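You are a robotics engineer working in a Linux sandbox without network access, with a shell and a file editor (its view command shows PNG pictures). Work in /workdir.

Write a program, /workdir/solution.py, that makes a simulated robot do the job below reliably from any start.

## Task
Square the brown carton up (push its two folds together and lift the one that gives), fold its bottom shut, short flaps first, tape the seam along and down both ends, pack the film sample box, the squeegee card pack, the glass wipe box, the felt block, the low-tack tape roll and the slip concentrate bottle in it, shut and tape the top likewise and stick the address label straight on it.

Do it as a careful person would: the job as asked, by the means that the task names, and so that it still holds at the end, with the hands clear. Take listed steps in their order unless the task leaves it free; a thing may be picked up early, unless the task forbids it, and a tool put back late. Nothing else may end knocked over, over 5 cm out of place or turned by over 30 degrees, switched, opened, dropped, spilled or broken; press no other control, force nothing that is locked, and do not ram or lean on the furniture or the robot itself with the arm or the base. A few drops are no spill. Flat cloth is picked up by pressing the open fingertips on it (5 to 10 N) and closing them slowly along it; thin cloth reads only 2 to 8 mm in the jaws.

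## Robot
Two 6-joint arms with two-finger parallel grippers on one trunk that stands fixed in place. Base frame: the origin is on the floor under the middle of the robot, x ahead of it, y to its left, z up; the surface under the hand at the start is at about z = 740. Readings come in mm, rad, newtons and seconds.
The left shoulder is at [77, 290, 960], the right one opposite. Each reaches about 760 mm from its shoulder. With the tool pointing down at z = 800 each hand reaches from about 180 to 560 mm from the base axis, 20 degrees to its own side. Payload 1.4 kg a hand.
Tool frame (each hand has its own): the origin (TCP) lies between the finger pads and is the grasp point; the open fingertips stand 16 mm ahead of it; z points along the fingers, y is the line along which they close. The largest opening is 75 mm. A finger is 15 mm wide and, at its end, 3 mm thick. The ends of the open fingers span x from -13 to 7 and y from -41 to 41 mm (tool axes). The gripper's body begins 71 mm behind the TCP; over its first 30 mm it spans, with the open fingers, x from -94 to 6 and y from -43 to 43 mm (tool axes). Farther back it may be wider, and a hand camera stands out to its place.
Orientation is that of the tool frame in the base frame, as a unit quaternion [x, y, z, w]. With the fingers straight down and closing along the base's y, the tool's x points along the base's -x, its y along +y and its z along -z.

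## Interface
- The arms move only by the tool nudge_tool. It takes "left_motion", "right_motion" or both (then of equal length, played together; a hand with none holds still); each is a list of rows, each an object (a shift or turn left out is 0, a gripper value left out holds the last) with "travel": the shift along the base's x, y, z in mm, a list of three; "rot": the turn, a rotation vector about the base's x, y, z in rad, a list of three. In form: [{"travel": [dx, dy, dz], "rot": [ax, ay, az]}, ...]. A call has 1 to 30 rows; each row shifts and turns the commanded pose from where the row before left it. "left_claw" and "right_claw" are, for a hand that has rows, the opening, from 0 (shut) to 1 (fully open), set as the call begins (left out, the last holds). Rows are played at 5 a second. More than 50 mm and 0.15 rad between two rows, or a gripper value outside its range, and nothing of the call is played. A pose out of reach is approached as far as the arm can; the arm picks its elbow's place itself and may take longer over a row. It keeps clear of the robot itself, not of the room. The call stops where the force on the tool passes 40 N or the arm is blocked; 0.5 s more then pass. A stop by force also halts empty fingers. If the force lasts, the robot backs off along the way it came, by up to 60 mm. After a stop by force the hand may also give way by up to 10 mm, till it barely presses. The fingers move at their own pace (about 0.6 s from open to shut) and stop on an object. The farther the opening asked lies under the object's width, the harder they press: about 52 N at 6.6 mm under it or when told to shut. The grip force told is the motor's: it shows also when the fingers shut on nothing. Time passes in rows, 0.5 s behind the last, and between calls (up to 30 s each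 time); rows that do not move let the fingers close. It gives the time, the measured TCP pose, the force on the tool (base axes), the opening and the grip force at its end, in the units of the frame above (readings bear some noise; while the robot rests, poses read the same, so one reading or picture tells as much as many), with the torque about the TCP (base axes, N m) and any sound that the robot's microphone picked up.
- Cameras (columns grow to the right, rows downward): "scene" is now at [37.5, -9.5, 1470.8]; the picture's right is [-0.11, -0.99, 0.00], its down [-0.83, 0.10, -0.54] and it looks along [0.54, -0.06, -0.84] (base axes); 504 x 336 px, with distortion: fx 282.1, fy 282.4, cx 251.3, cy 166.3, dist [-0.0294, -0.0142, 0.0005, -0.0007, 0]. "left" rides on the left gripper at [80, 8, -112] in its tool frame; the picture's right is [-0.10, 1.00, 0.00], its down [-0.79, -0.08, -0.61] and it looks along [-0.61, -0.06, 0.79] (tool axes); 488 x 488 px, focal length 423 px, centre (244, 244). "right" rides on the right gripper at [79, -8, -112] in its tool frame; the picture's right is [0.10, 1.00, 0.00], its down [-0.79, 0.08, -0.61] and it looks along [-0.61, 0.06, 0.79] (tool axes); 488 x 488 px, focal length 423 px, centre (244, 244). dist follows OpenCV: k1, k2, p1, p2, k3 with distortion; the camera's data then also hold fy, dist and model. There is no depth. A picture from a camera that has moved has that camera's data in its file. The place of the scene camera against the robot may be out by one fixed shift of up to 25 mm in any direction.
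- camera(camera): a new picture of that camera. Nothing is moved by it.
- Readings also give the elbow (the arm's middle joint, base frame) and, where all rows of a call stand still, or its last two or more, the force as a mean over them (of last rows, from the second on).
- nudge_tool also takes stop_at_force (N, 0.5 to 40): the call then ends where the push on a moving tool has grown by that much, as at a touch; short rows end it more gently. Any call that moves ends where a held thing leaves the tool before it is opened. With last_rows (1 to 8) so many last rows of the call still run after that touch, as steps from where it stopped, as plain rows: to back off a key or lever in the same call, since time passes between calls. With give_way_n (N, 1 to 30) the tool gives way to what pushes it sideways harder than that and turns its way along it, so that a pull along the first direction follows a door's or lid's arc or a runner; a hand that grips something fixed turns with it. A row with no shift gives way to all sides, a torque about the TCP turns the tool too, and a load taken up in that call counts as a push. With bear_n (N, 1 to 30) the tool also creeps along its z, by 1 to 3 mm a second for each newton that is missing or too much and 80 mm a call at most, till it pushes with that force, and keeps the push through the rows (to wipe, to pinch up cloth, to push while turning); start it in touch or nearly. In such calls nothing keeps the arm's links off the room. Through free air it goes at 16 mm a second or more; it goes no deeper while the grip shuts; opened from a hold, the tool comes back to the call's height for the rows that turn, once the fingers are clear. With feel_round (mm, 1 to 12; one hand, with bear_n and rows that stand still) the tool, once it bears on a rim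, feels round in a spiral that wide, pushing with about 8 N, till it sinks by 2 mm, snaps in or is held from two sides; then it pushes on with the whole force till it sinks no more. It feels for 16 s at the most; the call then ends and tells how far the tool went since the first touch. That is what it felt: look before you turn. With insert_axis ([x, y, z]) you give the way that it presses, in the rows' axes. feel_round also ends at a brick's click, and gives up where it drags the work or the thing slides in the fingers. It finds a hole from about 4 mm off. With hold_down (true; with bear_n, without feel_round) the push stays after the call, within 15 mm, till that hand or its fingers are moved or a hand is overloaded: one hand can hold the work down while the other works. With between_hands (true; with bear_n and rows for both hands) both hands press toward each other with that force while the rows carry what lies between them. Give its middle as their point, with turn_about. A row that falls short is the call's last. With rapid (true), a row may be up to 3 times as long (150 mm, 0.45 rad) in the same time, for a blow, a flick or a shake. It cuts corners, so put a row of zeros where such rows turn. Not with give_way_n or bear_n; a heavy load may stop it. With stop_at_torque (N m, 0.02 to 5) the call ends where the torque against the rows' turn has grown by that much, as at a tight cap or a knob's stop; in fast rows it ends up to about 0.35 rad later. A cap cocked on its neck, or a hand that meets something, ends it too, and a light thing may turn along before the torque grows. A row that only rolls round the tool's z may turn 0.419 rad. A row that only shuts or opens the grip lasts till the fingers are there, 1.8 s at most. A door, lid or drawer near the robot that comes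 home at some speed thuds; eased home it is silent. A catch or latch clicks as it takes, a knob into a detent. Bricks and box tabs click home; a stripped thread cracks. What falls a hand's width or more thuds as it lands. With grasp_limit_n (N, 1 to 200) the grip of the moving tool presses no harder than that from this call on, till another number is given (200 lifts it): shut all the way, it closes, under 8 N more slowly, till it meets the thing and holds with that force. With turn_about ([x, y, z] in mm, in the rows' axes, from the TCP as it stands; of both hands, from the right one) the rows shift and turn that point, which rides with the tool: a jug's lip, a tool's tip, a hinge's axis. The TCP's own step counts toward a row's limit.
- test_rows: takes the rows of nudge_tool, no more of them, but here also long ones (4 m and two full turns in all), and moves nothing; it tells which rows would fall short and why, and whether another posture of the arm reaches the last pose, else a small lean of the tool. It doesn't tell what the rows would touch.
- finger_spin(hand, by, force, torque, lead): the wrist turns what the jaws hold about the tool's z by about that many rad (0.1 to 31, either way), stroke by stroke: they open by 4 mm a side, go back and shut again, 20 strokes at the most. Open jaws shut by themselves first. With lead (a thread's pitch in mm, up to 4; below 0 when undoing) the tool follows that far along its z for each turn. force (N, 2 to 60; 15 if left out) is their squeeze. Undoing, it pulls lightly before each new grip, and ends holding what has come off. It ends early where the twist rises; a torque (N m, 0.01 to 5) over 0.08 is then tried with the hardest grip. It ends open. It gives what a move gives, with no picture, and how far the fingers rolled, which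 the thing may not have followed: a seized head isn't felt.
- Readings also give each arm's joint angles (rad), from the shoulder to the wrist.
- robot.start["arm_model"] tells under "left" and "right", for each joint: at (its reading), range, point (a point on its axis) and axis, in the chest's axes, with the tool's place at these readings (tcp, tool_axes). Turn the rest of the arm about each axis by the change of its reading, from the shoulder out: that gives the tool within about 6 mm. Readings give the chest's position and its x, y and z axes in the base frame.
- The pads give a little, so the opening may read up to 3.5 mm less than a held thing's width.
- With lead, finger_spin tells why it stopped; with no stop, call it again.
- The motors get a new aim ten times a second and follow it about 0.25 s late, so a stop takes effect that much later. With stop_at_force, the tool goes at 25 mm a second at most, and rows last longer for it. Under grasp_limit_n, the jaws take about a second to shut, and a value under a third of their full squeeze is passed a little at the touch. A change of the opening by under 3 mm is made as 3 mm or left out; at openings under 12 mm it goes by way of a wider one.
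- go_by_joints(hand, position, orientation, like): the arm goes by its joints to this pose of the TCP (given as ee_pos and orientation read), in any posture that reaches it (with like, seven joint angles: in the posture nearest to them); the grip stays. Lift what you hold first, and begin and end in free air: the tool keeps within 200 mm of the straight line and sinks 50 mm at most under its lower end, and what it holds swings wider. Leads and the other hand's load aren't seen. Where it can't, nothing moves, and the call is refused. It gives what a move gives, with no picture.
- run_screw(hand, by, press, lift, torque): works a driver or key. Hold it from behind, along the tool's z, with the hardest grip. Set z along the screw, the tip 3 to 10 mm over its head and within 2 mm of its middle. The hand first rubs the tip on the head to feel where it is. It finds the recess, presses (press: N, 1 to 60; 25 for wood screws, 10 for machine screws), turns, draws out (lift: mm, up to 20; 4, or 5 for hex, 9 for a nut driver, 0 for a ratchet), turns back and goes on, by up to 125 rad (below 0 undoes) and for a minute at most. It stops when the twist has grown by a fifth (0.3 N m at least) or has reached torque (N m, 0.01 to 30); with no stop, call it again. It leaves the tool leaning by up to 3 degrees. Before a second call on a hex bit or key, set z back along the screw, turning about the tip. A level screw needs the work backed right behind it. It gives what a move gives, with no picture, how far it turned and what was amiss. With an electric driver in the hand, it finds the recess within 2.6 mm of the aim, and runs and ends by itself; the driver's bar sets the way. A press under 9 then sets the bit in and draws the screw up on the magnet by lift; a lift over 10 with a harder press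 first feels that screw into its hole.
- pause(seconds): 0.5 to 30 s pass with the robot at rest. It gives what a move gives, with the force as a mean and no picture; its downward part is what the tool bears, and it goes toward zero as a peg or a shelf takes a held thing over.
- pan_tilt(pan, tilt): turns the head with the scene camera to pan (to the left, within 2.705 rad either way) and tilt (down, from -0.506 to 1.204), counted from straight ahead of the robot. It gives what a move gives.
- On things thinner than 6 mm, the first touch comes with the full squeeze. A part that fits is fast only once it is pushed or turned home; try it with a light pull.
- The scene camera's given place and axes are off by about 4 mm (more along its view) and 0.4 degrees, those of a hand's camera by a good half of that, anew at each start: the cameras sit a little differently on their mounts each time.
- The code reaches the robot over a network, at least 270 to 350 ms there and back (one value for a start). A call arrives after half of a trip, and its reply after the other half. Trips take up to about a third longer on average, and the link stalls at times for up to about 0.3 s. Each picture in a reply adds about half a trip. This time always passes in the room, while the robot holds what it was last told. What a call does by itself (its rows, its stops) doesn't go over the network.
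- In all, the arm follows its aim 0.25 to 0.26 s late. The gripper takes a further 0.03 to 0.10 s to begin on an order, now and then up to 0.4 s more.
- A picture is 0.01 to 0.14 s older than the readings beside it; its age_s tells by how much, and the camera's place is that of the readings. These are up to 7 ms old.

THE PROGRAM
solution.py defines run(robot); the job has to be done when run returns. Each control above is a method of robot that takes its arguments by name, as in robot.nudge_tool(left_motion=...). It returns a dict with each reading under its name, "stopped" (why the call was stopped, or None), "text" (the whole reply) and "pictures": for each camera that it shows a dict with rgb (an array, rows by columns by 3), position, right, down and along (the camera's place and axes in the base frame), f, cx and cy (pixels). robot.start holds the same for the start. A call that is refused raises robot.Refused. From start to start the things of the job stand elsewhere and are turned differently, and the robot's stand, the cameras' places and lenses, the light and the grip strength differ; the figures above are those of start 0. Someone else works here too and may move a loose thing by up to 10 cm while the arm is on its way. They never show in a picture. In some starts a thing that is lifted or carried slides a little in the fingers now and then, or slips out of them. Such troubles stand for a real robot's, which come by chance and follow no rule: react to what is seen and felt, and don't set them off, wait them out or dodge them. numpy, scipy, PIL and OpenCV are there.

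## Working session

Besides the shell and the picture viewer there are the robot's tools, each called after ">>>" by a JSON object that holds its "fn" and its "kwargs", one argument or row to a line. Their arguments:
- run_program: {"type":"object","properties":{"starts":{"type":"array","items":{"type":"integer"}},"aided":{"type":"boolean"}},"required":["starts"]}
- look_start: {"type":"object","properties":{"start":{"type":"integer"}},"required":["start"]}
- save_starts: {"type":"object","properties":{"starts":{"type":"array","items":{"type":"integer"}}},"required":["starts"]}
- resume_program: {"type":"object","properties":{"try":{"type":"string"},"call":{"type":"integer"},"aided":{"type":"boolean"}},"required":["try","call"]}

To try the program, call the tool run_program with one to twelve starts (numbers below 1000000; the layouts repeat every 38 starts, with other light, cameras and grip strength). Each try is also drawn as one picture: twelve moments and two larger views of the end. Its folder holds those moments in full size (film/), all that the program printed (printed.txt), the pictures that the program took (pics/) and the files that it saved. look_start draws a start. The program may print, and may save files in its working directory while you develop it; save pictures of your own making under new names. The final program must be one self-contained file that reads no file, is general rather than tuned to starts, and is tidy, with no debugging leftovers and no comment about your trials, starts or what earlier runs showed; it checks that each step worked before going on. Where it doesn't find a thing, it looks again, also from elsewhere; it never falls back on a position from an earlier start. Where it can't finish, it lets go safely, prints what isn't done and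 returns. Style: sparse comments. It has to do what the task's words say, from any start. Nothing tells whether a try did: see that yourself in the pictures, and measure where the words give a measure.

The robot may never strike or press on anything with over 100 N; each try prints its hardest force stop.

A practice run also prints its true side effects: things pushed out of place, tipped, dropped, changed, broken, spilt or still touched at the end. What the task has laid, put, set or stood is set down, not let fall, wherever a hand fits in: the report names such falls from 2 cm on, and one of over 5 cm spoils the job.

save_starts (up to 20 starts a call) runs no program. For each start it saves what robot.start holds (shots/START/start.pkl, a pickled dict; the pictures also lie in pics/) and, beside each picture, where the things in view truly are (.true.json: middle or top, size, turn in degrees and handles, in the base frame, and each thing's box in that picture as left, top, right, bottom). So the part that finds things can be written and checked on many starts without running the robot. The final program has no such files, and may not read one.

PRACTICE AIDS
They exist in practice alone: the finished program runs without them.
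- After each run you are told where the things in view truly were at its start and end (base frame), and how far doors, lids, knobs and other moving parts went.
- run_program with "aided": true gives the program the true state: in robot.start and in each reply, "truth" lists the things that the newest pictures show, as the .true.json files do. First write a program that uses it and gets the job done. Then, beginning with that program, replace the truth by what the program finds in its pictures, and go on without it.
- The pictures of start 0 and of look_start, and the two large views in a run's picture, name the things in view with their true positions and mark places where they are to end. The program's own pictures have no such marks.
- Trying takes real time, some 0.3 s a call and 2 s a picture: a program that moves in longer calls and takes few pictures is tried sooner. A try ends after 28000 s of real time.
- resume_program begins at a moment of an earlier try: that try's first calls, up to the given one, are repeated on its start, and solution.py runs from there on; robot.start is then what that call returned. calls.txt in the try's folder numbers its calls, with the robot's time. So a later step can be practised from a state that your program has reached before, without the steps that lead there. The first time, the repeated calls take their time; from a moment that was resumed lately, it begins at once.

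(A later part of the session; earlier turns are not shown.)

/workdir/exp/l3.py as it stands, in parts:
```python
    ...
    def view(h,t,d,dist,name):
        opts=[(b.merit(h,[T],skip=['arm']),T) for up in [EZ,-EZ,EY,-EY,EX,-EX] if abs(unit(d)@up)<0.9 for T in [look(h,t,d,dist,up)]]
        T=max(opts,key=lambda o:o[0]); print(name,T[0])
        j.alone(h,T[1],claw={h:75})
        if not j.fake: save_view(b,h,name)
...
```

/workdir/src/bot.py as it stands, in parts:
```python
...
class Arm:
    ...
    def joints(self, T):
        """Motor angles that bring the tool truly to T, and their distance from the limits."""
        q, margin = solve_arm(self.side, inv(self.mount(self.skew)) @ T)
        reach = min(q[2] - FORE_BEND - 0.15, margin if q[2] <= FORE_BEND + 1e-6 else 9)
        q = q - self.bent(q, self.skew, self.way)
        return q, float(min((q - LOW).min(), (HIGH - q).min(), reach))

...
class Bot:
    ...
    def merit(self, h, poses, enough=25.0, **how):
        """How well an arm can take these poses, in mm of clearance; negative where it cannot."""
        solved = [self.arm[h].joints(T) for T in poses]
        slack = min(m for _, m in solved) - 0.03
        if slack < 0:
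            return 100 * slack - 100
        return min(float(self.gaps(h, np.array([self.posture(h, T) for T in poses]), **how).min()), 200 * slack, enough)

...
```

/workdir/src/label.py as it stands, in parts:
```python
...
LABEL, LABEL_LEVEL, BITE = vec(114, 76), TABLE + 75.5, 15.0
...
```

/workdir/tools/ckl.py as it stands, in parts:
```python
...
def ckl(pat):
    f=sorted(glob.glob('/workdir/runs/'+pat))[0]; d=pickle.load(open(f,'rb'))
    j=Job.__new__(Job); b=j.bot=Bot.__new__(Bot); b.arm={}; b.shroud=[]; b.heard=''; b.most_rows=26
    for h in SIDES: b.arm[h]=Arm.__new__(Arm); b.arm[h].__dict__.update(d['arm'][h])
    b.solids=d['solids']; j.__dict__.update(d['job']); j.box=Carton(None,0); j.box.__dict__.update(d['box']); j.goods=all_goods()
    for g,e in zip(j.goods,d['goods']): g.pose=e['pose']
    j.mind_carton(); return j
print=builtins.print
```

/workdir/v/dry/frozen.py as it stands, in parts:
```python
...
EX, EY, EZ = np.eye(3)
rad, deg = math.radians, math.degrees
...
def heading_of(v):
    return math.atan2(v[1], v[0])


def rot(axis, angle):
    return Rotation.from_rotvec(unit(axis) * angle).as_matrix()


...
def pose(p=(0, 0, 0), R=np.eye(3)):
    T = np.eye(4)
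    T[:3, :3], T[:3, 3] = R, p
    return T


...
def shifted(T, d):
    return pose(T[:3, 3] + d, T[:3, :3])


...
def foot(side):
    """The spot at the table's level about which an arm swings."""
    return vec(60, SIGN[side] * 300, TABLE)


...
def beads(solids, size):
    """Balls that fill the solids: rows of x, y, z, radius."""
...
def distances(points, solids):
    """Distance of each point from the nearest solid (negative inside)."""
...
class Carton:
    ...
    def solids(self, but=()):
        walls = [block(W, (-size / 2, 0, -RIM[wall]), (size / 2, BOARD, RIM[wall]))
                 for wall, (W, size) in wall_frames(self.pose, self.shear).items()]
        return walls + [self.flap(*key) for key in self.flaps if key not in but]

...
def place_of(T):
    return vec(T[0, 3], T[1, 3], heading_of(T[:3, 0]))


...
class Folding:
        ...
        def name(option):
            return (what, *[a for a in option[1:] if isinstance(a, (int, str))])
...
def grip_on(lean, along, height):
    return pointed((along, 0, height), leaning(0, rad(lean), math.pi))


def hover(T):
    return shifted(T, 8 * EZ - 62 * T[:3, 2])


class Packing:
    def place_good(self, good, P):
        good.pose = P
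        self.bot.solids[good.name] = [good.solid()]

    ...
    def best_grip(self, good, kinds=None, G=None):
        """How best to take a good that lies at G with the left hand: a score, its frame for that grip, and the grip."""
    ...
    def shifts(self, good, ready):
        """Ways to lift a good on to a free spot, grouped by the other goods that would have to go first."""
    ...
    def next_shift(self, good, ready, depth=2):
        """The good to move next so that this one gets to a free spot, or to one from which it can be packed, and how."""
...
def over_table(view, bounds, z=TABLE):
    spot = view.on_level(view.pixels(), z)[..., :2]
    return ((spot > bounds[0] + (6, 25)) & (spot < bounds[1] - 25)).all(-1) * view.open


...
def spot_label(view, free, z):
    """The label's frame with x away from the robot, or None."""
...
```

```bash
cd /workdir; cat tools/ckl.py; cat tools/dry.py; cat tools/dgall.sh; ls tools; ls runs/079_start65/ck_* runs/079_start68/ck_* | tail -60
```

```text
"""ckl(file): a Job restored from a checkpoint, without robot"""
exec(open('/workdir/tools/lib.py').read())
import glob
def ckl(pat):
    f=sorted(glob.glob('/workdir/runs/'+pat))[0]; d=pickle.load(open(f,'rb'))
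    j=Job.__new__(Job); b=j.bot=Bot.__new__(Bot); b.arm={}; b.shroud=[]; b.heard=''; b.most_rows=26
    for h in SIDES: b.arm[h]=Arm.__new__(Arm); b.arm[h].__dict__.update(d['arm'][h])
    b.solids=d['solids']; j.__dict__.update(d['job']); j.box=Carton(None,0); j.box.__dict__.update(d['box']); j.goods=all_goods()
    for g,e in zip(j.goods,d['goods']): g.pose=e['pose']
    j.mind_carton(); return j
print=builtins.print
"""dry.py LAYOUT|CKFILE : run solution.py against a kinematic fake with perfect sight"""
import sys,glob,os
exec(compile(open(os.environ.get('SOL','/workdir/solution.py')).read(),os.environ.get('SOL','/workdir/solution.py'),'exec'))
def layout(s):
    T={}
    for c in ('left','right','scene'): T.update({x['name']:x for x in json.load(open('/workdir/shots/%d/pics/000_%s.true.json'%(s,c)))['things']})
    if 'brown carton' not in T:
        i=T.get('brown carton inside')
        if i: a=rad(i['yaw']); c=vec(*i['top'][:2])+45*vec(-math.sin(a),math.cos(a))
        else:
            i=T['brown carton back wall']; a=heading_of(i['axis'])+math.pi/2; c=vec(*i['centre'][:2])-150*vec(math.cos(a),math.sin(a))
        T['brown carton']=dict(centre=[*c,742],yaw=deg(wrap(a)))
    c=T['brown carton']['centre']
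    T.setdefault('red tape gun',dict(centre=[c[0]+24,c[1]-431,769],yaw=0)); T.setdefault('address label',dict(centre=[c[0]+185,c[1]-320,815],yaw=-90))
    for g in all_goods(): T.setdefault(g.name,dict(centre=[c[0]+60,520,750],yaw=0))
    return T
class Fake:
    fake=True; Refused=RuntimeError
    def __init__(s,arg): s.start=pickle.load(open('/workdir/shots/15/start.pkl','rb')); s.t=0; s.n=0; s.arg=arg; s.claw={}; s.w=0; s.firm=False
    def setup(s,j):
        s.b=b=j.bot; s.j=j; s.held={}; s.was={}
        def survey(*a,**k): j.box.__dict__.update(j.box.settled().__dict__); j.mind_carton(); return True
        def confirm(h,name,shape,colours,x,spread): return np.array(x,float)
        j.look=lambda *a: None; j.see_grip=lambda *a: None; j.held_label=lambda: j.vantage('left',apply(b.aim('right'),hanging()[[8,9,22,23]]),['load']) or setattr(s,'stuck',1) or np.eye(4); j.laid_label=lambda: j.retire() or (j.seam('top')@pose((0,29,0)) if getattr(s,'stuck',0) else None); j.survey=survey; j.confirm=confirm; j.take_stock=lambda: j.retire() or []; j.find_flat=survey; j.tape_shown=lambda end: j.retire() or (1.0,50); j.begin=j.retire
        if not s.arg.isdigit(): j.restore(s.arg); b.last=s.reply(0); return
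        n=int(s.arg)%38; T=layout(n); real=[f for f in sorted(glob.glob('/workdir/runs/0[7-9]*/ck_*look-round.pkl')+glob.glob('/workdir/runs/1*/ck_*look-round.pkl')) if int(re.search(r'start(\d+)',f)[1])%38==n]
        if real:
            d=pickle.load(open(real[-1],'rb')); j.bounds=d['job']['bounds']; b.solids['poster']=d['solids']['poster']; j.gun_lies(d['job']['gun']); j.label_lies(d['job']['label'])
            j.box=Carton(None,0); j.box.__dict__.update(d['box']); survey()
            for g,e in zip(j.goods,d['goods']): j.place_good(g,e['pose'])
        else:
            c=T['brown carton']; j.box=lying(*place_of(level(*c['centre'][:2],rad(c['yaw']))@pose((75,0,0)))); survey()
            B=table_bounds(View(pickle.load(open('/workdir/shots/%d/start.pkl'%n,'rb'))['pictures']['scene'])); E=B[0,0]; L=min(650,(B[1,1]+8)//50*50)
            j.bounds=np.array([(E,-700),(E+715,L)]); b.solids['poster']=[block(level(E+465-20*(E<190),L-550,0)@pose(R=rot(EY,0.52)),(0,-217,0),(124,217,334))]
            j.gun_lies(level(E+200,L-1000,0,GUN_LEVEL))
            c=T['address label']; j.label_lies(level(*c['centre'][:2],rad(c['yaw']+90),LABEL_LEVEL))
            for g in j.goods: c=T[g.name]; j.place_good(g,level(*c['centre'][:2],rad(c['yaw'])))
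        if int(s.arg)>=38:
            rng=np.random.default_rng(int(s.arg))
            for g in j.goods:
                for _ in range(200):
                    P=level(*(g.pose[:2,3]+rng.uniform(-70,70,2)),rng.uniform(-3.14,3.14)); pts=beads([g.solid(P)],15)[:,:3]
                    if distances(pts,j.besides(g.name)).min()>22 and j.on_table(pts)>5 and norm(P[:2,3]-(60,300))<760 and P[0,3]<min(735,j.bounds[0,0]+420): j.place_good(g,P); break
    def reply(s,dt):
        s.t+=dt; s.n+=1; s.b.heard+='rip'; r={**s.start,'time_s':s.t,'stopped':None,'text':''}
        for h,a in s.b.arm.items():
            T=arm_points(h,a.joints(a.aim)[0])[4]; r[h+'_ee_pos']=T[:3,3]; r[h+'_orientation']=Rotation.from_matrix(T[:3,:3]).as_quat(); r[h+'_width']=s.width(h,a)
        return r
    def width(s,h,a):
        w=s.claw.get(h,a.opening); j=s.j; p=a.aim[:3,3]
        if w>0: s.held.pop(h,None); s.was[h]=round(w); return w
        if h not in s.held:
            near=[(distances(p[None],[g.solid()])[0]+(0 if s.firm else 99),g.size[1]-1.5) for g in j.goods]+[(distances(p[None],gun_solids(j.gun))[0],21.8),(distances(p[None],j.box.solids())[0]-(22 if s.was.get(h)==60 else 3),3.0)]
            d,x=min(near); s.held[h]=x if d<8 else 0
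        return s.held[h]
    def nudge_tool(s,**k):
        s.claw.update({h:75*k[h+'_claw'] for h in SIDES if h+'_claw' in k}); s.firm=k.get('grasp_limit_n',25 if s.firm else 200)<200
        return s.reply(0.9+0.2*len(k.get('left_motion') or k['right_motion']))
    def pause(s,seconds): return s.reply(seconds)
    def pan_tilt(s,**k): return s.reply(1)
if __name__=='__main__':
  for a in sys.argv[1:]:
    F=Fake(a); t=time.time(); print('==',a)
    try: F.until=os.environ.get('U'); run(F)
    except Trouble as e: print('TROUBLE',e,'after',F.j.done[-1:])
    print('dry: %d calls, %.0f s sim, %.1f s cpu'%(F.n,F.t,time.time()-t))
#!/bin/bash
cd /workdir; cp solution.py /tmp/dg_sol.py; printf '%s\n' "$@" | SOL=/tmp/dg_sol.py xargs -P ${P:-2} -I{} sh -c 'python3 tools/drygoods.py {} > v/dg/{}.txt 2>&1'; for a in "$@"; do tail -1 v/dg/$a.txt | cut -c1-150; done
caltest.py
ckl.py
dgall.sh
dry.py
dryall.sh
drygoods.py
e
ed.py
final.sh
fitcal.py
flaptest.py
flattest.py
labelmap.py
labelmap2.py
last.sh
layouts.py
lg
lib.py
mk.sh
mont.py
pics.py
spotmap.py
up.py
vv.py
runs/079_start65/ck_1029.2_-0.223_203.4_trouble.pkl
runs/079_start65/ck_106.8_-0.829_206.2_look-round.pkl
runs/079_start65/ck_106.8_-0.829_206.2_plan-the-work.pkl
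runs/079_start65/ck_1254.5_-0.054_199.0_trouble.pkl
runs/079_start65/ck_1477.2_-0.222_194.0_trouble.pkl
runs/079_start65/ck_1696.5_-0.052_189.0_trouble.pkl
runs/079_start65/ck_205.3_-0.382_603.7_make-room.pkl
runs/079_start65/ck_280.4_0.024_412.2_square-the-carton-up.pkl
runs/079_start65/ck_311.8_0.635_207.8_stand-it-bottom-up.pkl
runs/079_start65/ck_318.3_-0.803_207.8_shut-bottom.pkl
runs/079_start65/ck_346.6_-0.805_206.5_shut-bottom.pkl
runs/079_start65/ck_387.4_-0.805_205.2_shut-bottom.pkl
runs/079_start65/ck_418.4_-0.805_206.0_shut-bottom.pkl
runs/079_start65/ck_500.1_-0.799_206.1_shut-bottom.pkl
runs/079_start65/ck_540.8_-0.799_407.7_gun-bottom.pkl
runs/079_start65/ck_557.6_0.824_616.0_held.pkl
runs/079_start65/ck_618.9_0.494_292.0_side.pkl
runs/079_start65/ck_633.9_0.494_243.0_down.pkl
runs/079_start65/ck_673.6_-0.801_206.8_fold-and-tape-the-bottom.pkl
runs/079_start65/ck_735.4_0.436_205.0_turn-it-over.pkl
runs/079_start65/ck_801.3_0.660_204.2_glass-wipe-box.pkl
runs/079_start68/ck_1007.7_0.623_203.8_film-sample-box.pkl
runs/079_start68/ck_1043.5_0.642_203.7_felt-block.pkl
runs/079_start68/ck_1043.5_0.642_203.7_trouble.pkl
runs/079_start68/ck_1053.0_-0.826_202.8_trouble.pkl
runs/079_start68/ck_1058.7_-0.824_202.4_trouble.pkl
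runs/079_start68/ck_106.1_-0.822_209.3_look-round.pkl
runs/079_start68/ck_106.1_-0.822_209.3_plan-the-work.pkl
runs/079_start68/ck_1064.4_-0.817_202.1_trouble.pkl
runs/079_start68/ck_209.9_-0.398_207.1_make-room.pkl
runs/079_start68/ck_324.2_-0.021_495.5_square-the-carton-up.pkl
runs/079_start68/ck_354.8_0.665_500.2_stand-it-bottom-up.pkl
runs/079_start68/ck_361.3_-0.820_203.8_shut-bottom.pkl
runs/079_start68/ck_361.3_-0.820_203.8_trouble.pkl
runs/079_start68/ck_366.9_-0.806_203.5_shut-bottom.pkl
runs/079_start68/ck_395.6_-0.806_207.0_shut-bottom.pkl
runs/079_start68/ck_434.0_-0.806_208.1_shut-bottom.pkl
runs/079_start68/ck_463.0_-0.805_205.0_shut-bottom.pkl
runs/079_start68/ck_544.0_-0.827_206.5_shut-bottom.pkl
runs/079_start68/ck_580.0_-0.829_425.0_gun-bottom.pkl
runs/079_start68/ck_598.3_0.848_603.9_held.pkl
runs/079_start68/ck_653.2_0.506_296.6_side.pkl
runs/079_start68/ck_665.9_0.508_251.3_down.pkl
runs/079_start68/ck_703.9_-0.817_208.3_fold-and-tape-the-bottom.pkl
runs/079_start68/ck_765.3_0.400_206.6_turn-it-over.pkl
runs/079_start68/ck_847.4_0.639_204.8_glass-wipe-box.pkl
runs/079_start68/ck_882.5_0.574_204.4_low-tack-tape-roll.pkl
runs/079_start68/ck_923.1_0.641_204.1_squeegee-card-pack.pkl
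```

```bash
cd /workdir; export OMP_NUM_THREADS=1; cat tools/drygoods.py; cat > /tmp/a.py <<'E'
import sys; sys.path.insert(0,'/workdir/tools')
from ckl import *
j=ckl('079_start68/ck_1043.5*felt*'); b=j.bot
print(b.solids.keys(), j.done[-3:])
g=j.goods[-1]; print(g.pose[:3,3], j.box.pose[:3,3])
print(j.best_grip(g,[g.grip])[0], j.best_grip(g))
G=g.pose
outward = heading_of(G[:3, 3] - foot('left')) - heading_of(G[:3, 0])
for t in (0,25,-25,50,-50,80,-80):
    P=G@pose(R=rot(EZ,outward+rad(t))); T=P@grip_on(*g.grip)
    print(t,[ (round(b.merit('left',[U],14,skip=['arm','table',g.name],opening=g.wide),1), round(b.arm['left'].joints(U)[1],2)) for U in (T,hover(T),shifted(T,40*EZ))], b.arm['left'].joints(hover(T))[0].round(2))
j.zone=beads(j.box.solids(),30)
gr=j.shifts(g,True); print({k:len(v) for k,v in gr.items()})
print(j.next_shift(g,True))
E
python3 /tmp/a.py
```

```text
"""drygoods.py layouts: clearing + packing only; draws v/g_N.png"""
import sys,os
args=sys.argv[1:]; sys.argv=sys.argv[:1]
exec(open('/workdir/tools/dry.py').read())
COL=[(200,200,0),(0,220,220),(0,130,255),(255,60,0),(120,170,210),(0,180,0)]
def draw(j,title):
    im=np.full((330,540,3),255,np.uint8); k=0.38
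    def px(p): return np.round(np.c_[270-k*np.asarray(p)[:,1],330-k*(np.asarray(p)[:,0]-50)]).astype(np.int32)
    def poly(pts,c,f=True):
        h=cv2.convexHull(px(pts)); cv2.fillConvexPoly(im,h,c) if f else cv2.polylines(im,[h],True,c)
    (a,b),(c,d)=j.bounds; poly([(a,b),(a,d),(c,b),(c,d)],(235,235,235))
    for z in getattr(j,'zone',[]): cv2.circle(im,tuple(px([z])[0].tolist()),int(k*z[3]),(200,215,230),-1)
    for n,g in j.bot.solids.items():
        for s in g:
            if n not in [x.name for x in j.goods]: poly(cuboid(*s).corners(),(90,90,90),False)
    for g,c in zip(j.goods,COL):
        if g.name not in j.done: poly(cuboid(*g.solid()).corners(),c)
    for r in (480,620): cv2.circle(im,tuple(px([(60,300)])[0].tolist()),int(k*r),(150,150,150))
    cv2.putText(im,title,(3,12),0,0.45,(0,0,200)); return im
for a in args:
    F=Fake(a); t=time.time(); j=DevJob(F); ims=[]; res='ok'
    try:
        j.begin(); j.choose_spots(); j.zone=j.work_zone(); ims.append(draw(j,a+' start')); j.clear_table(); ims.append(draw(j,a+' cleared')); t1=F.t
        left=[g.name for g in j.goods if j.off_work([g.solid()])<0]
        if left: res='INZONE %s'%left
        j.done+=['look round']; j.box=standing(*j.pack_spot,'top'); j.taped={'bottom'}; j.mind_carton(); j.retire()
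        for g in j.goods: j.pack(g); j.done.append(g.name)
    except Trouble as e: res='TROUBLE %s'%e
    ims.append(draw(j,a+' '+res)); ims+=[ims[-1]]*(3-len(ims)); cv2.imwrite('/workdir/v/g_%s.png'%a,np.hstack(ims))
    print('RESULT',a,res,'%d calls %.0f s cpu %.0f'%(F.n,F.t,time.time()-t))
dict_keys(['poster', 'carton', 'feeder', 'slip concentrate bottle', 'gun', 'glass wipe box', 'low-tack tape roll', 'squeegee card pack', 'film sample box', 'felt block']) ['squeegee card pack', 'film sample box', 'felt block']
[381.  441.2 740. ] [400.9  53.5 794. ]
-28.05025614802908 (np.float64(-18.219483834362165), array([[  1. ,   0. ,   0. , 381. ],
       [ -0. ,   1. ,   0. , 441.2],
       [  0. ,   0. ,   1. , 740. ],
       [  0. ,   0. ,   0. ,   1. ]]), (42, 0, np.float64(23.666666666666668)))
0 [(-39.2, 0.82), (14, 0.59), (-11.5, 0.69)] [-0.4  0.6  1.6  0.9  1.6 -0. ]
25 [(-39.5, 0.83), (14, 0.6), (-11.5, 0.7)] [-0.5  0.5  1.7  0.9  1.6  0.4]
-25 [(-27.6, 0.83), (14, 0.6), (-11.5, 0.7)] [-0.4  0.5  1.7  0.9  1.6 -0.4]
50 [(-39.5, 0.85), (14, 0.62), (-11.5, 0.72)] [-0.5  0.5  1.7  0.9  1.6  0.8]
-50 [(-38.4, 0.85), (14, 0.62), (-11.5, 0.72)] [-0.3  0.5  1.7  0.9  1.6 -0.8]
80 [(-39.5, 0.81), (14, 0.65), (-11.5, 0.76)] [-0.5  0.4  1.8  0.9  1.6  1.2]
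-80 [(-39.5, 0.75), (14, 0.65), (-11.5, 0.75)] [-0.3  0.4  1.8  0.9  1.6 -1.3]
{}
None
```

```bash
cd /workdir; export OMP_NUM_THREADS=1; cat > /tmp/a.py <<'E'
import sys; sys.path.insert(0,'/workdir/tools')
from ckl import *
j=ckl('079_start68/ck_1043.5*felt*'); b=j.bot
g=j.goods[-1]
for n,s in b.solids.items(): print(n, distances(g.pose[None,:3,3]+20*EZ,s), s[0][0][:3,3])
print(b.arm['left'].holds.shape, b.arm['left'].taken, b.arm['left'].opening)
E
python3 /tmp/a.py; W=190 tools/lg 79_68 'CK turn it' 'CK glass' | grep -v "^ *survey" | head -40;  W=190 tools/lg 79_68 'CK film' 'CK felt'
```

```text
poster [490.9] [909.1 -67.2 840.4]
carton [260.] [445.1 116.2 794. ]
feeder [-11.1] [429.  443.3 778. ]
slip concentrate bottle [-17.] [381.  441.2 775.5]
gun [923.3] [ 482.7 -549.8  769. ]
glass wipe box [373.4] [470.1  35.5 761.2]
low-tack tape roll [418.2] [443.7  -9.3 756.7]
squeegee card pack [312.8] [398.4  80.8 756.2]
film sample box [345.] [359.7  47.3 765.2]
felt block [375.4] [383.3  31.7 795.2]
(0, 4) None 44.0
CK turn it over 765s call +355
 shift glass wipe box (20, 0, np.float64(9.333333333333334)) [616.7 429.6] -> [581.2 140.7]
 confirm v70 0.88 0.96 [617. 426. 754.]
 gripped w69.4 779s box 400,53,792 yaw-35 sh89 Fb90 Lb89 Rb92 Ft-2 | l e-7,-3,-8 F-1,0,-1 
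 shift glass wipe box (20, 0, np.float64(9.333333333333334)) [616.8 426.2] -> [581.2 140.7]
 confirm v71 0.82 0.95 [616. 427. 754.]
 gripped w46.8 797s box 400,53,792 yaw-35 sh89 Fb90 Lb89 Rb92 Ft-2 | 
 confirm v72 0.97 0.97 [581. 139. 754.]
 gripped w46.8 822s box 400,53,792 yaw-35 sh89 Bb90 Fb90 Lb89 Rb92 Ft-2 | 
 carried v74 w 46.8
 in 842s box 400,53,792 yaw-35 sh89 Bb90 Fb90 Lb89 Rb89 | l e-2,2,-3 F1,-1,-2 
CK glass wipe box 847s call +409
CK film sample box 1008s call +500
 confirm v95 0.93 0.97 [418. 225. 760.]
 gripped w35.6 1023s box 401,50,792 yaw-36 sh89 Fb90 Lb89 Rb89 Ft-2 | l e0,-1,-3 F0,1,-2 
survey v96 1024s 0.79 0.81 89 at 401,53,794 y-35 sh89
 INHAND [1029.1] felt blo [3. 2. 9.] -> [ 5. -1. 10.] w35.6
 carried v97 w 35.6
survey v98 1029s 0.74 0.81 60 at 400,53,794 y-36 sh89
 in 1038s box 401,50,792 yaw-36 sh89 Bb90 Fb90 Lb89 Rb89 | 
survey v99 1044s 0.75 0.83 67 at 400,53,794 y-36 sh89
CK felt block 1044s call +521
```

```bash
cd /workdir; cat src/find.py; W=190 tools/lg 79_68 'CK low-t' 'CK film' | grep -v "^ *survey" | head -40
```

```text
# ---------------------------------------------------------------- finding things

def brown(view):
    return view.coloured(33, 7, 0.27)


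def table_bounds(view):
    """Least and greatest x and y of the plain top in front of the robot."""
    x, y = np.arange(150, 1100, 4.0), np.arange(-800, 801, 4.0)
    pixels = view.project(np.stack(np.meshgrid(x, y, [TABLE], indexing='ij'), -1)[:, :, 0])
    strange = (sample(view.saturation, pixels) > 0.18) | (abs(np.log(sample(view.light, pixels))) > 0.55)
    seen = sample(view.open, pixels) * view.inside(pixels) + 1e-6
    rows = np.average(strange[:, abs(y) < 480], 1, seen[:, abs(y) < 480]) > 0.8
    near, far = x[rows & (x < 400)].max(initial=185), x[rows & (x > 600)].min(initial=1100)
    columns = np.average(strange[(x > near) & (x < far)], 0, seen[(x > near) & (x < far)]) > 0.88
    return np.array([(near, y[columns & (y < -350)].max(initial=-700)), (far, y[columns & (y > 350)].min(initial=700))])


def over_table(view, bounds, z=TABLE):
    spot = view.on_level(view.pixels(), z)[..., :2]
    return ((spot > bounds[0] + (6, 25)) & (spot < bounds[1] - 25)).all(-1) * view.open


def blobs(mask, least):
    """Pixels of the patches in a mask, the largest first."""
    count, labels, stats, _ = cv2.connectedComponentsWithStats((mask > 0.5).astype(np.uint8))
    order = sorted(range(1, count), key=lambda k: -stats[k, 4])
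    return [np.argwhere(labels == k)[:, ::-1] for k in order[:6] if stats[k, 4] >= least]


def oblong(points):
    """Middle, heading of the long side and size of the least rectangle round points on a level."""
    middle, (a, b), angle = cv2.minAreaRect(points[:, :2].astype(np.float32))
    return vec(*middle, rad(angle + 90 * (b > a))), vec(max(a, b), min(a, b))


def slot_contrast(view, B):
    slots = np.concatenate([np.linspace(*line.corners(), 20) for line in flat_carton(B)[-3:-1]])
    light = sample(view.light, view.project(slots[:, None] + np.arange(-14, 15, 2)[:, None] * B[:3, 0]))
    return float(np.median(1 - light.min(1) / np.median(light, 1)))


def spot_flat(view):
    """Place and heading of the flat carton, or None."""
    own = brown(view)
    solid = cv2.morphologyEx(cv2.morphologyEx(own * view.worktop, cv2.MORPH_CLOSE, np.ones((4, 4))), cv2.MORPH_OPEN, np.ones((15, 15)))

    def shape(x):
        return flat_carton(lying(*x).pose)
    fits = []
    for blob in blobs(solid, 3000)[:2]:
        guess = oblong(view.on_level(blob, TABLE + 10))[0]
        for x in search(view, own, shape, [guess + (0, 0, rad(a)) for a in (0, -6, 6, -14, 14, 90)], 40)[:3]:
            x = max((x, x + (0, 0, math.pi)), key=lambda x: slot_contrast(view, lying(*x).pose))
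            fits.append(fit(view, own, shape, x, (15, 15, 0.1), (6, 3, 1.5)))
    x, share, _ = max(fits, key=lambda f: support(view, own, shape(f[0])), default=(None, 0, None))
    return x if share > 0.6 and cover(view, own, shape(x)) > 0.85 else None


def spot_poster(view, bounds):
    """Solids round the white sheet that leans at the back of the table."""
    beside = view.on_level(view.pixels(), TABLE)[..., 1]
    white = cv2.morphologyEx(view.white(), cv2.MORPH_CLOSE, np.ones((3, 3))) * (beside > bounds[0, 1]) * (beside < bounds[1, 1])
    for blob in blobs(cv2.morphologyEx(white, cv2.MORPH_OPEN, np.ones((2, 2))), 2500):
        spots = view.on_level(blob, TABLE)
        foot = spots[spots[:, 0] < np.percentile(spots[:, 0], 3) + 40]
        if foot[:, 0].min() > 450:
            def shape(x):
                return [cuboid(*block(level(*x[:3]) @ pose(R=rot(EY, x[3])), (0, -x[4] / 2, 0), (4, x[4] / 2, x[5])))]
            low, high = np.percentile(foot, (1, 99), axis=0)
            guess = (low[0], (low[1] + high[1]) / 2, 0, 0.2, high[1] - low[1], 320)
            x = fit(view, paper(view), shape, guess, (15, 15, 0.05, 0.15, 25, 60), (10, 6, 3, 1.5))[0]
            print('   poster', x.round(2).tolist()) #DEV
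            return [block(level(*x[:3]) @ pose(R=rot(EY, x[3])), (-4, -x[4] / 2 - 4, -20), (120, x[4] / 2 + 4, x[5] + 10))]
    return []


def read_flaps(view, own, box, keys):
    """The angles of these flaps at which the borders between the carton's boards best follow the picture's edges."""
    left, top, wide, high = cv2.boundingRect(view.paint(corners_of(box.moved(box.pose, flaps={key: -0.3 for key in keys}).prisms()), 4).astype(np.uint8))
    window = np.s_[top:top + high, left:left + wide]
    rays, clear, own = view.rays(view.pixels()[window]).reshape(-1, 3), view.open[window], own[window]
    colour = view.balanced[window] / np.median(view.light[window][own >= 0.4 * own.max()])
    down, across = (np.linalg.norm(ndimage.gaussian_filter(colour, (0.8, 0.8, 0), order), axis=-1) for order in ((1, 0, 0), (0, 1, 0)))
    slope = np.hypot(down, across) + 1e-6
    sharp = ramp(slope - ndimage.median_filter(slope, 9), 0, 0.05)
    down, across = ((g / slope * sharp - 0.2) * clear for g in (down, across))
    plain = 0.25 * (own * ramp(colour.max(-1), 0.5, 0.75) - 0.9 - 0.7 * sharp) * clear

    def depth(solid):
        return cast(view.pose[:3, 3], rays, [cuboid(*solid)])[0].reshape(high, wide)
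    angles = {key: np.radians(range(-10, 101 if key[0] in SHORT else 91, 5)) for key in keys}
    layers = {key: [depth(box.moved(box.pose, flaps={key: a}).flap(*key)) for a in angles[key]] for key in keys}
    fixed = [np.full((high, wide), 1e5)] + [depth(solid) for solid in box.solids(but=keys)]
    ground, board = np.min(fixed, 0), np.argmin(fixed, 0) + len(keys) + 1

    def score(picks):
        nearest = np.argmin([ground] + [layers[key][k] for key, k in picks.items()], 0)
        ids = np.where(nearest > 0, nearest, board).astype(np.uint8)
        edges = ((ids[1:] != ids[:-1]) * (down[1:] + down[:-1])).sum() + ((ids[:, 1:] != ids[:, :-1]) * (across[:, 1:] + across[:, :-1])).sum()
        faces = plain[(nearest > 0) & (cv2.morphologyEx(ids, cv2.MORPH_GRADIENT, np.ones((3, 3))) == 0)].sum()
        return edges / 2 + faces - 15 * sum(min(abs(angles[key][k] - box.flaps[key]), 0.6) for key, k in picks.items())
    picks = {key: int(np.argmin(abs(angles[key] - box.flaps[key]))) for key in keys}
    for key in keys * 2:
        picks[key] = max(range(len(angles[key])), key=lambda k: score({**picks, key: k}))
    view.curves = {key: np.array([score({**picks, key: k}) for k in range(len(angles[key]))]) for key in keys} #DEV
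    return {key: angles[key][k] for key, k in picks.items()}


def gun_shape(G):
    return [drum(G @ pose(ROLL), 53.5, -24, 24), cuboid(*block(G, (-153, -30, -15), (-30, -8, 15)))]


def gun_colours(view):
    return np.maximum(view.coloured(2, 9, 0.42), view.coloured(24, 12, 0.55))


def spot_gun(view, free):
    own = gun_colours(view)
    for blob in blobs(own * free, 300)[:3]:
        middle = view.on_level(blob, GUN_LEVEL).mean(0)

        def shape(x):
            return gun_shape(level(*x, GUN_LEVEL))
        best = search(view, own, shape, [(*middle[:2], a) for a in np.radians(range(-180, 180, 10))], 50)[0]
        x, share, _ = fit(view, own, shape, best, (15, 15, 0.15))
        handle = view.project(apply(level(*x, GUN_LEVEL), [(along, -19, 10) for along in range(-125, -50, 10)]))
        if cover(view, own, shape(x)) > 0.7 and (sample(own * view.open, handle) * view.inside(handle)).mean() > 0.6:
            return level(*x, GUN_LEVEL)
    return None


def label_shape(L):
    return [cuboid(L, vec(*LABEL / 2, 0.1))]


def paper(view):
    return cv2.morphologyEx(view.white(), cv2.MORPH_CLOSE, np.ones((5, 5)))


def spot_label(view, free, z):
    """The label's frame with x away from the robot, or None."""
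    own = paper(view) * free
    for blob in blobs(own, 250):
        guess, size = oblong(view.on_level(blob, z))
        if abs(size - LABEL).max() < 22:
            guess[2] = wrap(guess[2], math.pi)
            return level(*fit(view, own, lambda x: label_shape(level(*x, z)), guess, (10, 10, 0.1), (2, 1.2))[0], z)
    return None


def zoom(view, point):
    """Pixels to the millimetre at a point."""
    return view.focal[0] / norm(view.pose[:3, 3] - point)


def good_colours(view, good, point):
    hue = view.coloured(*good.hue)
    own = np.maximum(hue, view.white() if good.printed else ndimage.binary_fill_holes(hue > 0.5))
    return cv2.morphologyEx(own.astype(np.float32), cv2.MORPH_CLOSE, np.ones((int(3 + 4 * zoom(view, point)),) * 2))


def spot_good(view, good, free):
    """The pose on the table in which a good fits the picture, or None."""
    found = []
    for blob in blobs(view.coloured(*good.hue) * free, 12)[:3]:
        middle = view.on_level(blob, TABLE + good.size[2] / 2).mean(0)
        own, blur = good_colours(view, good, middle), max(1.2, 1.5 * zoom(view, middle))

        def shape(x):
            return good.shape(level(*x))
        for start in search(view, own, shape, [(*middle[:2], a) for a in np.radians([0] if good.is_round else range(0, 180, 12))], 30)[:2]:
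            x, share, _ = fit(view, own, shape, start, (10, 10, 1e-3 if good.is_round else 0.2), (1.8 * blur, blur))
            found.append((share + cover(view, own, shape(x)), level(*x)))
    score, P = max(found, key=lambda f: f[0], default=(0, None))
    view.score = score #DEV
    return P if score > 1.35 else None
CK low-tack tape roll 882s call +427
 confirm v82 0.97 0.99 [447. 342. 749.]
 gripped w52.8 897s box 401,51,792 yaw-36 sh89 Bb90 Fb90 Lb89 Rb89 Ft-2 | l e-1,-2,-4 F0,0,-1 
 carried v84 w 52.8
 in 917s box 401,51,792 yaw-36 sh89 Bb90 Fb90 Lb89 Rb89 Ft-2 | 
CK squeegee card pack 923s call +451
 choose reach the film sample box [0.0, 'left', 35, -120]
 confirm v87 0.95 0.98 [680. 178. 758.]
 dragged 937s box 401,51,792 yaw-36 sh89 Bb90 Fb90 Lb89 Rb89 Ft-2 | l e8,1,0 F2,0,3 
 dragged 939s box 401,51,792 yaw-36 sh89 Bb90 Fb90 Lb89 Rb89 Ft-2 | l e8,0,0 F1,1,4 
 confirm v88 0.96 0.99 [570. 173. 758.]
 shift film sample box (-10, 0, np.float64(12.0)) [570.1 172.9] -> [429.5 319.4]
 confirm v89 0.97 0.98 [570. 171. 758.]
 gripped w35.6 958s box 401,50,792 yaw-36 sh89 Bb90 Fb90 Lb89 Rb89 Ft-2 | l e-2,0,-7 F0,-1,-1 
 INHAND [964.1] film sam [ 0. -3. 3.] -> [-1. 2. 4.] w35.6
 confirm v90 0.97 0.98 [431. 322. 758.]
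 gripped w35.6 981s box 401,50,792 yaw-36 sh89 Bb90 Fb90 Lb89 Rb89 Ft-2 | 
 INHAND [987.1] film sam [29. 2. 18.] -> [32. -0. 20.] w35.6
 carried v92 w 35.6
 in 1001s box 401,50,792 yaw-36 sh89 Bb90 Fb90 Lb89 Rb89 | 
CK film sample box 1008s call +500
```

```bash
cd /workdir; W=190 tools/lg 79_68 'CK stand it' 'CK shut bottom 396' | head -40; cat > /tmp/a.py <<'E'
import sys; sys.path.insert(0,'/workdir/tools')
from ckl import *
for p in ('106.1*look','324','361.3*trouble','366.9'):
    j=ckl('079_start68/ck_%s*'%p); print(p,j.label[:3,3], j.bounds.ravel())
E
python3 /tmp/a.py
```

```text
CK stand it bottom up 355s call +171
survey v44 361s 0.86 0.98 87 at 410,-77,866 y-41 sh79 | err [ 5 -7 0] r[ 0 -1 2] sh-9
CK shut bottom 361s call +173
 best -8.139239320671123
fold and tape the bottom: found no way to fold a short bottom flap
CK trouble 361s call +173
survey v46 367s 0.87 0.97 87 at 410,-77,866 y-41 sh79 | err [ 5 -7 0] r[ 0 -1 2] sh-9
 poster [787.19, -67.91, 0.01, 0.51, 423.12, 303.78]
 stock v46 glass 1.71 [617 430] err [-2. 2.] 4
 stock v46 low-t 1.85 [591 321] err [-2. -1.] 0
 stock v46 squee 1.77 [448 342] err [-2. -1.] 2
 stock v46 film 1.76 [682 174] err [-1. -1.] 2
 stock v46 felt 1.78 [418 225] err [-2. -1.] 1
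 stock v46 slip 1.52 [381 441] err [0. 5.] 0
survey v47 367s 0.51 0.85 27 at 482,-80,866 y-42 sh93 | err [ 77 -10 0] r[ 0 -1 2] sh5 Fb90/1 Bb90/? Lb90/? Rb90/0
 tape shown v47 False 0.0 7
survey v48 367s 0.86 0.98 87 at 410,-77,866 y-42 sh79 | err [ 5 -7 0] r[ 0 -1 2] sh-9
CK shut bottom 367s call +180
 choose fold a short bottom flap [-8.5, 'right', 0, 200, 30]
survey v49 376s 0.84 0.98 71 at 409,-77,866 y-42 sh78
 press 380s box 405,-75,866 yaw-42 sh78 Bb-2 Rb11 | l e0,-4,-1 F0,0,-1 r e1,-3,2 F1,-1,5 
 press 382s box 405,-75,866 yaw-42 sh78 Bb-3 Rb28 | l e0,-4,-1 F0,0,-1 r e2,-3,6 F0,-1,7 
 press 384s box 405,-74,866 yaw-42 sh78 Bb-9 Rb45 | l e1,-4,-1 F1,0,-1 r e2,-2,10 F0,-1,7 
 press 386s box 416,-71,866 yaw-47 sh87 Bb-5 Rb85 | l e1,-4,-1 F1,0,-1 r e-2,-1,-1 F-1,0,6 
survey v50 396s 0.90 0.98 95 at 421,-73,866 y-48 sh87 Bb-6/? Rb46/47
CK shut bottom 396s call +191
106.1*look [ 681.7 -383.2  815.5] [ 322. -700. 1038.  504.]
324 [ 681.7 -383.2  815.5] [ 322. -700. 1038.  504.]
361.3*trouble [ 681.7 -383.2  815.5] [ 322. -700. 1038.  504.]
366.9 [403.  444.3 815.5] [ 322. -700. 1038.  504.]
```

```bash
cd /workdir; python3 -c "
import pickle,cv2
d=pickle.load(open('runs/079_start68/v046.pkl','rb')); print(d.keys()); cv2.imwrite('v/a.png',cv2.resize(d['rgb'],None,fx=2,fy=2)[...,::-1])"; sed -n 1,186p src/see.py
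```

```text
dict_keys(['rgb', 'open', 'pose', 'focal', 'centre', 'dist', 'truth', 'gauge', 'name', 'box', 'taped', 'at', 'w', 'gun'])


# ---------------------------------------------------------------- matching shapes to pictures

class Prism:
    """A convex solid: a counter-clockwise polygon drawn out along the z of its frame."""

    def __init__(self, T, polygon, low, high):
        self.pose, self.polygon, self.levels = T, np.asarray(polygon, float), (low, high)

    def corners(self):
        return apply(self.pose, [(x, y, z) for z in self.levels for x, y in self.polygon])

    def planes(self):
        side = np.roll(self.polygon, -1, 0) - self.polygon
        normals = np.r_[np.c_[side[:, 1], -side[:, 0], 0 * side[:, 0]] / np.linalg.norm(side, axis=1)[:, None], [-EZ, EZ]] @ self.pose[:3, :3].T
        return normals, (normals * self.corners()[[*range(len(side)), 0, -1]]).sum(1)

    def edges(self):
        """Two corners and two faces for each edge."""
        n = len(self.polygon)
        return [edge for i in range(n) for edge in ((i, (i + 1) % n, i, n), (n + i, n + (i + 1) % n, i, n + 1), (i, n + i, (i - 1) % n, i))]


def cuboid(T, half):
    return Prism(T, half[:2] * np.array([(-1, -1), (1, -1), (1, 1), (-1, 1)]), -half[2], half[2])


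def drum(T, radius, low, high):
    a = np.arange(20) * math.pi / 10
    return Prism(T, 1.008 * radius * np.c_[np.cos(a), np.sin(a)], low, high)


class Groove:
    """A dark line on a surface."""

    def __init__(self, T, a, b):
        self.ends = apply(T, [a, b])

    def corners(self):
        return self.ends


def corners_of(prisms):
    return [p.corners() for p in prisms]


def cast(origin, rays, prisms):
    """For each ray how far along it the first solid is met, and the normal there."""
    best, normal = np.full(len(rays), np.inf), np.zeros((len(rays), 3))
    for prism in prisms:
        normals, offsets = prism.planes()
        rate = rays @ normals.T
        t = (offsets - normals @ origin) / np.where(abs(rate) < 1e-9, 1e-9, rate)
        enter = np.where(rate < 0, t, -np.inf)
        hit = (enter.max(1) < np.minimum(np.where(rate >= 0, t, np.inf).min(1), best)) & (enter.max(1) > 0)
        best[hit], normal[hit] = enter.max(1)[hit], normals[enter.argmax(1)[hit]]
    return best, normal


OUTLINE, INNER, GROOVE = range(3)


class Marks:
    """Points along the edges of a shape that a view should show, as blends of the shape's corners."""

    def __init__(self, view, parts, spacing=4.0):
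        eye, corners, rows, start = view.pose[:3, 3], np.concatenate(corners_of(parts)), [], 0
        pixels, prisms = view.project(corners), [part for part in parts if isinstance(part, Prism)]
        for prism in prisms:
            normals, offsets = prism.planes()
            front, own = normals @ eye > offsets, pixels[start:start + 2 * len(prism.polygon)]
            width = np.min([np.ptp(prism.polygon, axis=0).min(), np.ptp(prism.levels)]) * view.focal[0] / norm(corners[start] - eye)
            for a, b, f, g in prism.edges():
                if front[f] != front[g] or front[f] and normals[f] @ normals[g] < 0.7 and width > 4:
                    n = min(int(norm(own[a] - own[b]) / spacing + 0.7), 150)
                    rows += [(start + a, start + b, (i + 0.5) / n, 0, *own.mean(0)) for i in range(n)]
            start += len(own)
        for a in range(start, len(corners), 2):
            n = min(int(norm(pixels[a] - pixels[a + 1]) / spacing), 150)
            rows += [(a, a + 1, (i + 0.5) / n, 1, 0, 0) for i in range(n)]
        rows = np.array(rows).reshape(-1, 6)
        self.ends, self.share = rows[:, :2].astype(int), rows[:, 2:3]
        points = self.points(corners)
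        here = view.project(points)
        along = view.project(points + 0.01 * (corners[self.ends[:, 1]] - corners[self.ends[:, 0]])) - here
        across = along[:, ::-1] * (1, -1) / (np.linalg.norm(along, axis=1)[:, None] + 1e-9)
        across *= np.where((across * (here - rows[:, 4:])).sum(1) < 0, -1, 1)[:, None]
        depth = apply(inv(view.pose), points)[:, 2]
        seen = (cast(eye, points - eye, prisms)[0] > 1 - 2.5 / np.maximum(depth, 1)) & view.inside(here, -40) & (depth > 30)
        (near, facet), (far, beyond) = (cast(eye, view.rays(here + k * across), prisms) for k in (-2.0, 2.0))
        flush = ((facet * beyond).sum(1) > 0.97) & (abs(np.minimum(far, 1e4) - depth) < 0.025 * depth)
        self.kind = np.where(rows[:, 3] > 0, GROOVE, np.where(np.isinf(far), OUTLINE, INNER))
        keep = seen & (~flush | (self.kind == GROOVE))
        self.ends, self.share, self.kind, self.here, self.across = self.ends[keep], self.share[keep], self.kind[keep], here[keep], across[keep]

    def points(self, corners):
        return corners[self.ends[:, 0]] * (1 - self.share) + corners[self.ends[:, 1]] * self.share

    def offsets(self, pixels):
        return ((pixels - self.here) * self.across).sum(1)

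    def read(self, view, own, reach):
        """Evidence for an edge at steps across each mark; own tells where the picture has the thing's colours."""
        step = max(0.5, reach / 30)
        self.steps = np.arange(-reach - 4, reach + 4.01, step)
        line = self.here[:, None] + self.steps[:, None] * self.across[:, None]
        side = 1.2 * self.across[:, None, ::-1] * (1, -1)
        colour = sum(sample(view.balanced, line + k * side) for k in (-1, 0, 1)) / 3
        mine, k = sample(own.astype(np.float32), line), max(1, round(2.5 / step))
        within, without = np.roll(mine, k, 1), np.roll(mine, -k, 1)
        level = ndimage.maximum_filter1d(colour.max(-1), 2 * k + 1, 1) + 0.5
        slope = np.linalg.norm(ndimage.gaussian_filter1d(colour, max(0.7 / step, 0.7), 1, order=1), axis=-1) / step / level
        dip = ndimage.gaussian_filter1d(colour[..., 0], max(1.6 / step, 1), 1, order=2) / step ** 2 / level
        evidence = np.choose(self.kind[:, None], [slope * within * (1 - 0.8 * without) / 0.05, slope * np.maximum(within, without) / 0.035,
                                                  np.maximum(dip, 0) * np.minimum(np.roll(mine, 2 * k, 1), np.roll(mine, -2 * k, 1)) / 0.004])
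        self.clear = ndimage.minimum_filter1d(sample(view.open, line) * view.inside(line, 1), 2 * k + 1, 1)
        peak = evidence / (ndimage.maximum_filter1d(evidence, 2 * k + 1, 1) + 1e-6)
        self.evidence = np.minimum(evidence, 1.0) ** 2 * peak ** 6 * self.clear * step

    def match(self, offsets, spread):
        """Where across each mark the edge is likeliest to be, and how sure that is."""
        nearness = np.exp(-0.5 * ((self.steps - offsets[:, None]) / spread) ** 2)
        weights = self.evidence * nearness
        total = weights.sum(1)
        return weights @ self.steps / (total + 1e-9), total / (total + 0.25), (self.clear * nearness).sum(1) / nearness.sum(1).clip(1e-9)


def slopes(f, x, steps):
    here = f(x)
    return here, np.column_stack([(f(x + d) - here) / d.sum() for d in np.diag(steps)])


def fit(view, own, shape, guess, spread, blurs=(3.0, 1.5), start=None):
    """Adjust the numbers x till the edges of shape(x) lie on the picture's; gives x, the share of edges found, and x's covariance."""
    x, spread, share, normal = np.array(guess if start is None else start, float), np.asarray(spread, float), 0.0, None
    for blur in blurs:
        marks = Marks(view, shape(x))
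        if len(marks.kind) < 8:
            return x, 0.0, np.diag(spread ** 2)
        marks.read(view, own, 3.5 * blur)
        offsets, J = slopes(lambda y: marks.offsets(view.project(marks.points(np.concatenate(corners_of(shape(y)))))), x, 1e-3 * spread)
        for width in blur * vec(1.3, 1.3, 1, 1, 0.8, 0.8, 0.7):
            target, sure, clear = marks.match(offsets, width)
            weight = sure * np.where(marks.kind == INNER, 0.5, 1.0) / (0.5 + 0.4 * width) ** 2
            normal = (J.T * weight) @ J + np.diag(spread ** -2)
            change = np.linalg.solve(normal, (J.T * weight) @ (target - offsets) + (guess - x) / spread ** 2)
            x, offsets = x + change, offsets + J @ change
        outer = (marks.kind == OUTLINE) * clear
        share = float((np.minimum(sure / 0.75, 1) * outer).sum() / (outer.sum() + 3))
    return x, share, np.linalg.inv(normal)


def support(view, own, parts):
    """How many more of a shape's edges the picture shows than not."""
    marks = Marks(view, parts, 3.0)
    marks.read(view, own, 3)
    _, sure, clear = marks.match(np.zeros(len(marks.kind)), 1.3)
    return float(((sure - np.where(marks.kind == OUTLINE, 0.45, 0.25)) * clear).sum())


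def cover(view, own, prisms):
    """The share of a shape's outline that has its colours."""
    mask = view.paint(corners_of(prisms)) * view.open
    return float((mask * own).sum() / (mask.sum() + 5))


def search(view, own, shape, guesses, reach):
    """Slide each guess (x, y, ...) by up to reach mm to where its outline covers its colours best; the best come first."""
    gain, found = np.minimum((2 * own - 1) * view.open, view.worktop).astype(np.float32), []
    for guess in guesses:
        x = np.array(guess, float)
        for span in (reach, min(reach, 12.0)):
            clouds = corners_of(shape(x))
            middle = np.concatenate(clouds).mean(0)
            J = (view.project(middle + np.eye(3)[:2]) - view.project(middle)).T
            left, top, wide, high = cv2.boundingRect(view.paint(clouds).astype(np.uint8))
            if not wide:
                break
            k = int(min(span * abs(J).max(), 200)) + 1
            window = np.pad(gain, k)[top:top + high + 2 * k, left:left + wide + 2 * k]
            scores = cv2.matchTemplate(window, view.paint(clouds)[top:top + high, left:left + wide], cv2.TM_CCORR)
            scores -= 1e-3 * np.hypot(*np.mgrid[-k:k + 1, -k:k + 1])
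            x[:2] = view.on_level(view.project(middle) + cv2.minMaxLoc(scores)[3] - k, middle[2])[:2] - middle[:2] + x[:2]
        found.append(((view.paint(corners_of(shape(x))) * gain).sum(), x))
    return [x for _, x in sorted(found, key=lambda a: -a[0])]
```

View /workdir/v/a.png

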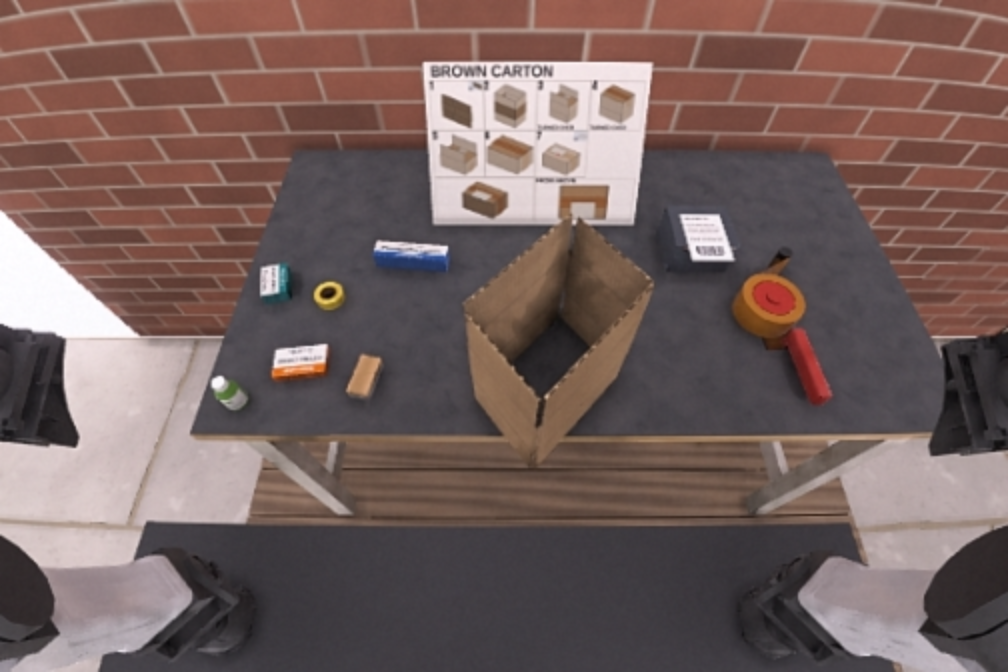

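```bash
cd /workdir; export OMP_NUM_THREADS=1; tools/e <<'E'
sub('sight',"spot_label(view, over_table(view, self.bounds, LABEL_LEVEL), LABEL_LEVEL)","spot_label(view, view.worktop * over_table(view, self.bounds, LABEL_LEVEL), LABEL_LEVEL)")
E
cat > /tmp/a.py <<'E'
import sys; sys.path.insert(0,'/workdir/tools')
from ckl import *
j=ckl('079_start65/ck_1029*'); b=j.bot; b.solids.pop('x',None)
for g in j.goods: print(g.name,place_of(g.pose)*(1,1,57.3))
g=j.goods[1]; j.zone=beads(j.box.solids(),30)
for it in range(3):
    print(j.best_grip(g,[g.grip])[0])
    gr=j.shifts(g,True); print({tuple(o.name[:5] for o in k):(len(v),round(max(v,key=rating)[0])) for k,v in gr.items()})
    for k,v in gr.items():
        if len(k)<2: print([o.name for o in k],[(round(s),w[1],w[2][:2,3]) for s,w in sorted(v,key=rating)[::-1][:3]])
    s=j.next_shift(g,True); print(s[0].name,s[2],s[3][:2,3]); j.place_good(s[0],s[3])
E
python3 /tmp/a.py
```

```text
glass wipe box [456.1  16.8 -38.4]
low-tack tape roll [677.6 182.6   0. ]
squeegee card pack [518.  405.7  13. ]
film sample box [633.1 162.1 104.7]
felt block [354.2 265.   -3.8]
slip concentrate bottle [420.4 452.2  -0. ]
-11.242827179731567
{('film ', 'felt '): (196, 45), ('film ',): (682, 49), ('film ', 'slip '): (71, 44), ('squee', 'film '): (108, 48), ('squee', 'film ', 'slip '): (96, 46), ('squee', 'film ', 'felt '): (6, 43), ('squee', 'film ', 'felt ', 'slip '): (3, 43)}
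['film sample box'] [(49, (35, -5, 7), array([688.5, 445.1])), (49, (35, -5, 7), array([698.7, 389.8])), (49, (35, -5, 7), array([704.1, 333.8]))]
squeegee card pack (0, np.float64(-22.0), 7) [529.7 283.6]
-11.242827179731567
{('film ', 'felt '): (187, 44), ('film ',): (566, 49), ('film ', 'slip '): (165, 46), ('squee', 'film '): (224, 48), ('squee', 'film ', 'felt '): (15, 45), ('film ', 'felt ', 'slip '): (3, 43), ('squee', 'film ', 'slip '): (2, 40)}
['film sample box'] [(49, (35, -5, 7), array([688.5, 445.1])), (49, (35, -5, 7), array([698.7, 389.8])), (49, (35, -5, 7), array([704.1, 333.8]))]
squeegee card pack (0, np.float64(-22.0), 7) [525.4 365.4]
-11.242827179731567
{('film ', 'felt '): (193, 45), ('film ',): (633, 49), ('film ', 'slip '): (99, 44), ('squee', 'film '): (157, 48), ('squee', 'film ', 'slip '): (68, 46), ('squee', 'film ', 'felt '): (9, 44), ('squee', 'film ', 'felt ', 'slip '): (3, 42)}
['film sample box'] [(49, (35, -5, 7), array([688.5, 445.1])), (49, (35, -5, 7), array([698.7, 389.8])), (49, (35, -5, 7), array([704.1, 333.8]))]
squeegee card pack (0, np.float64(-22.0), 7) [518.  405.7]
```

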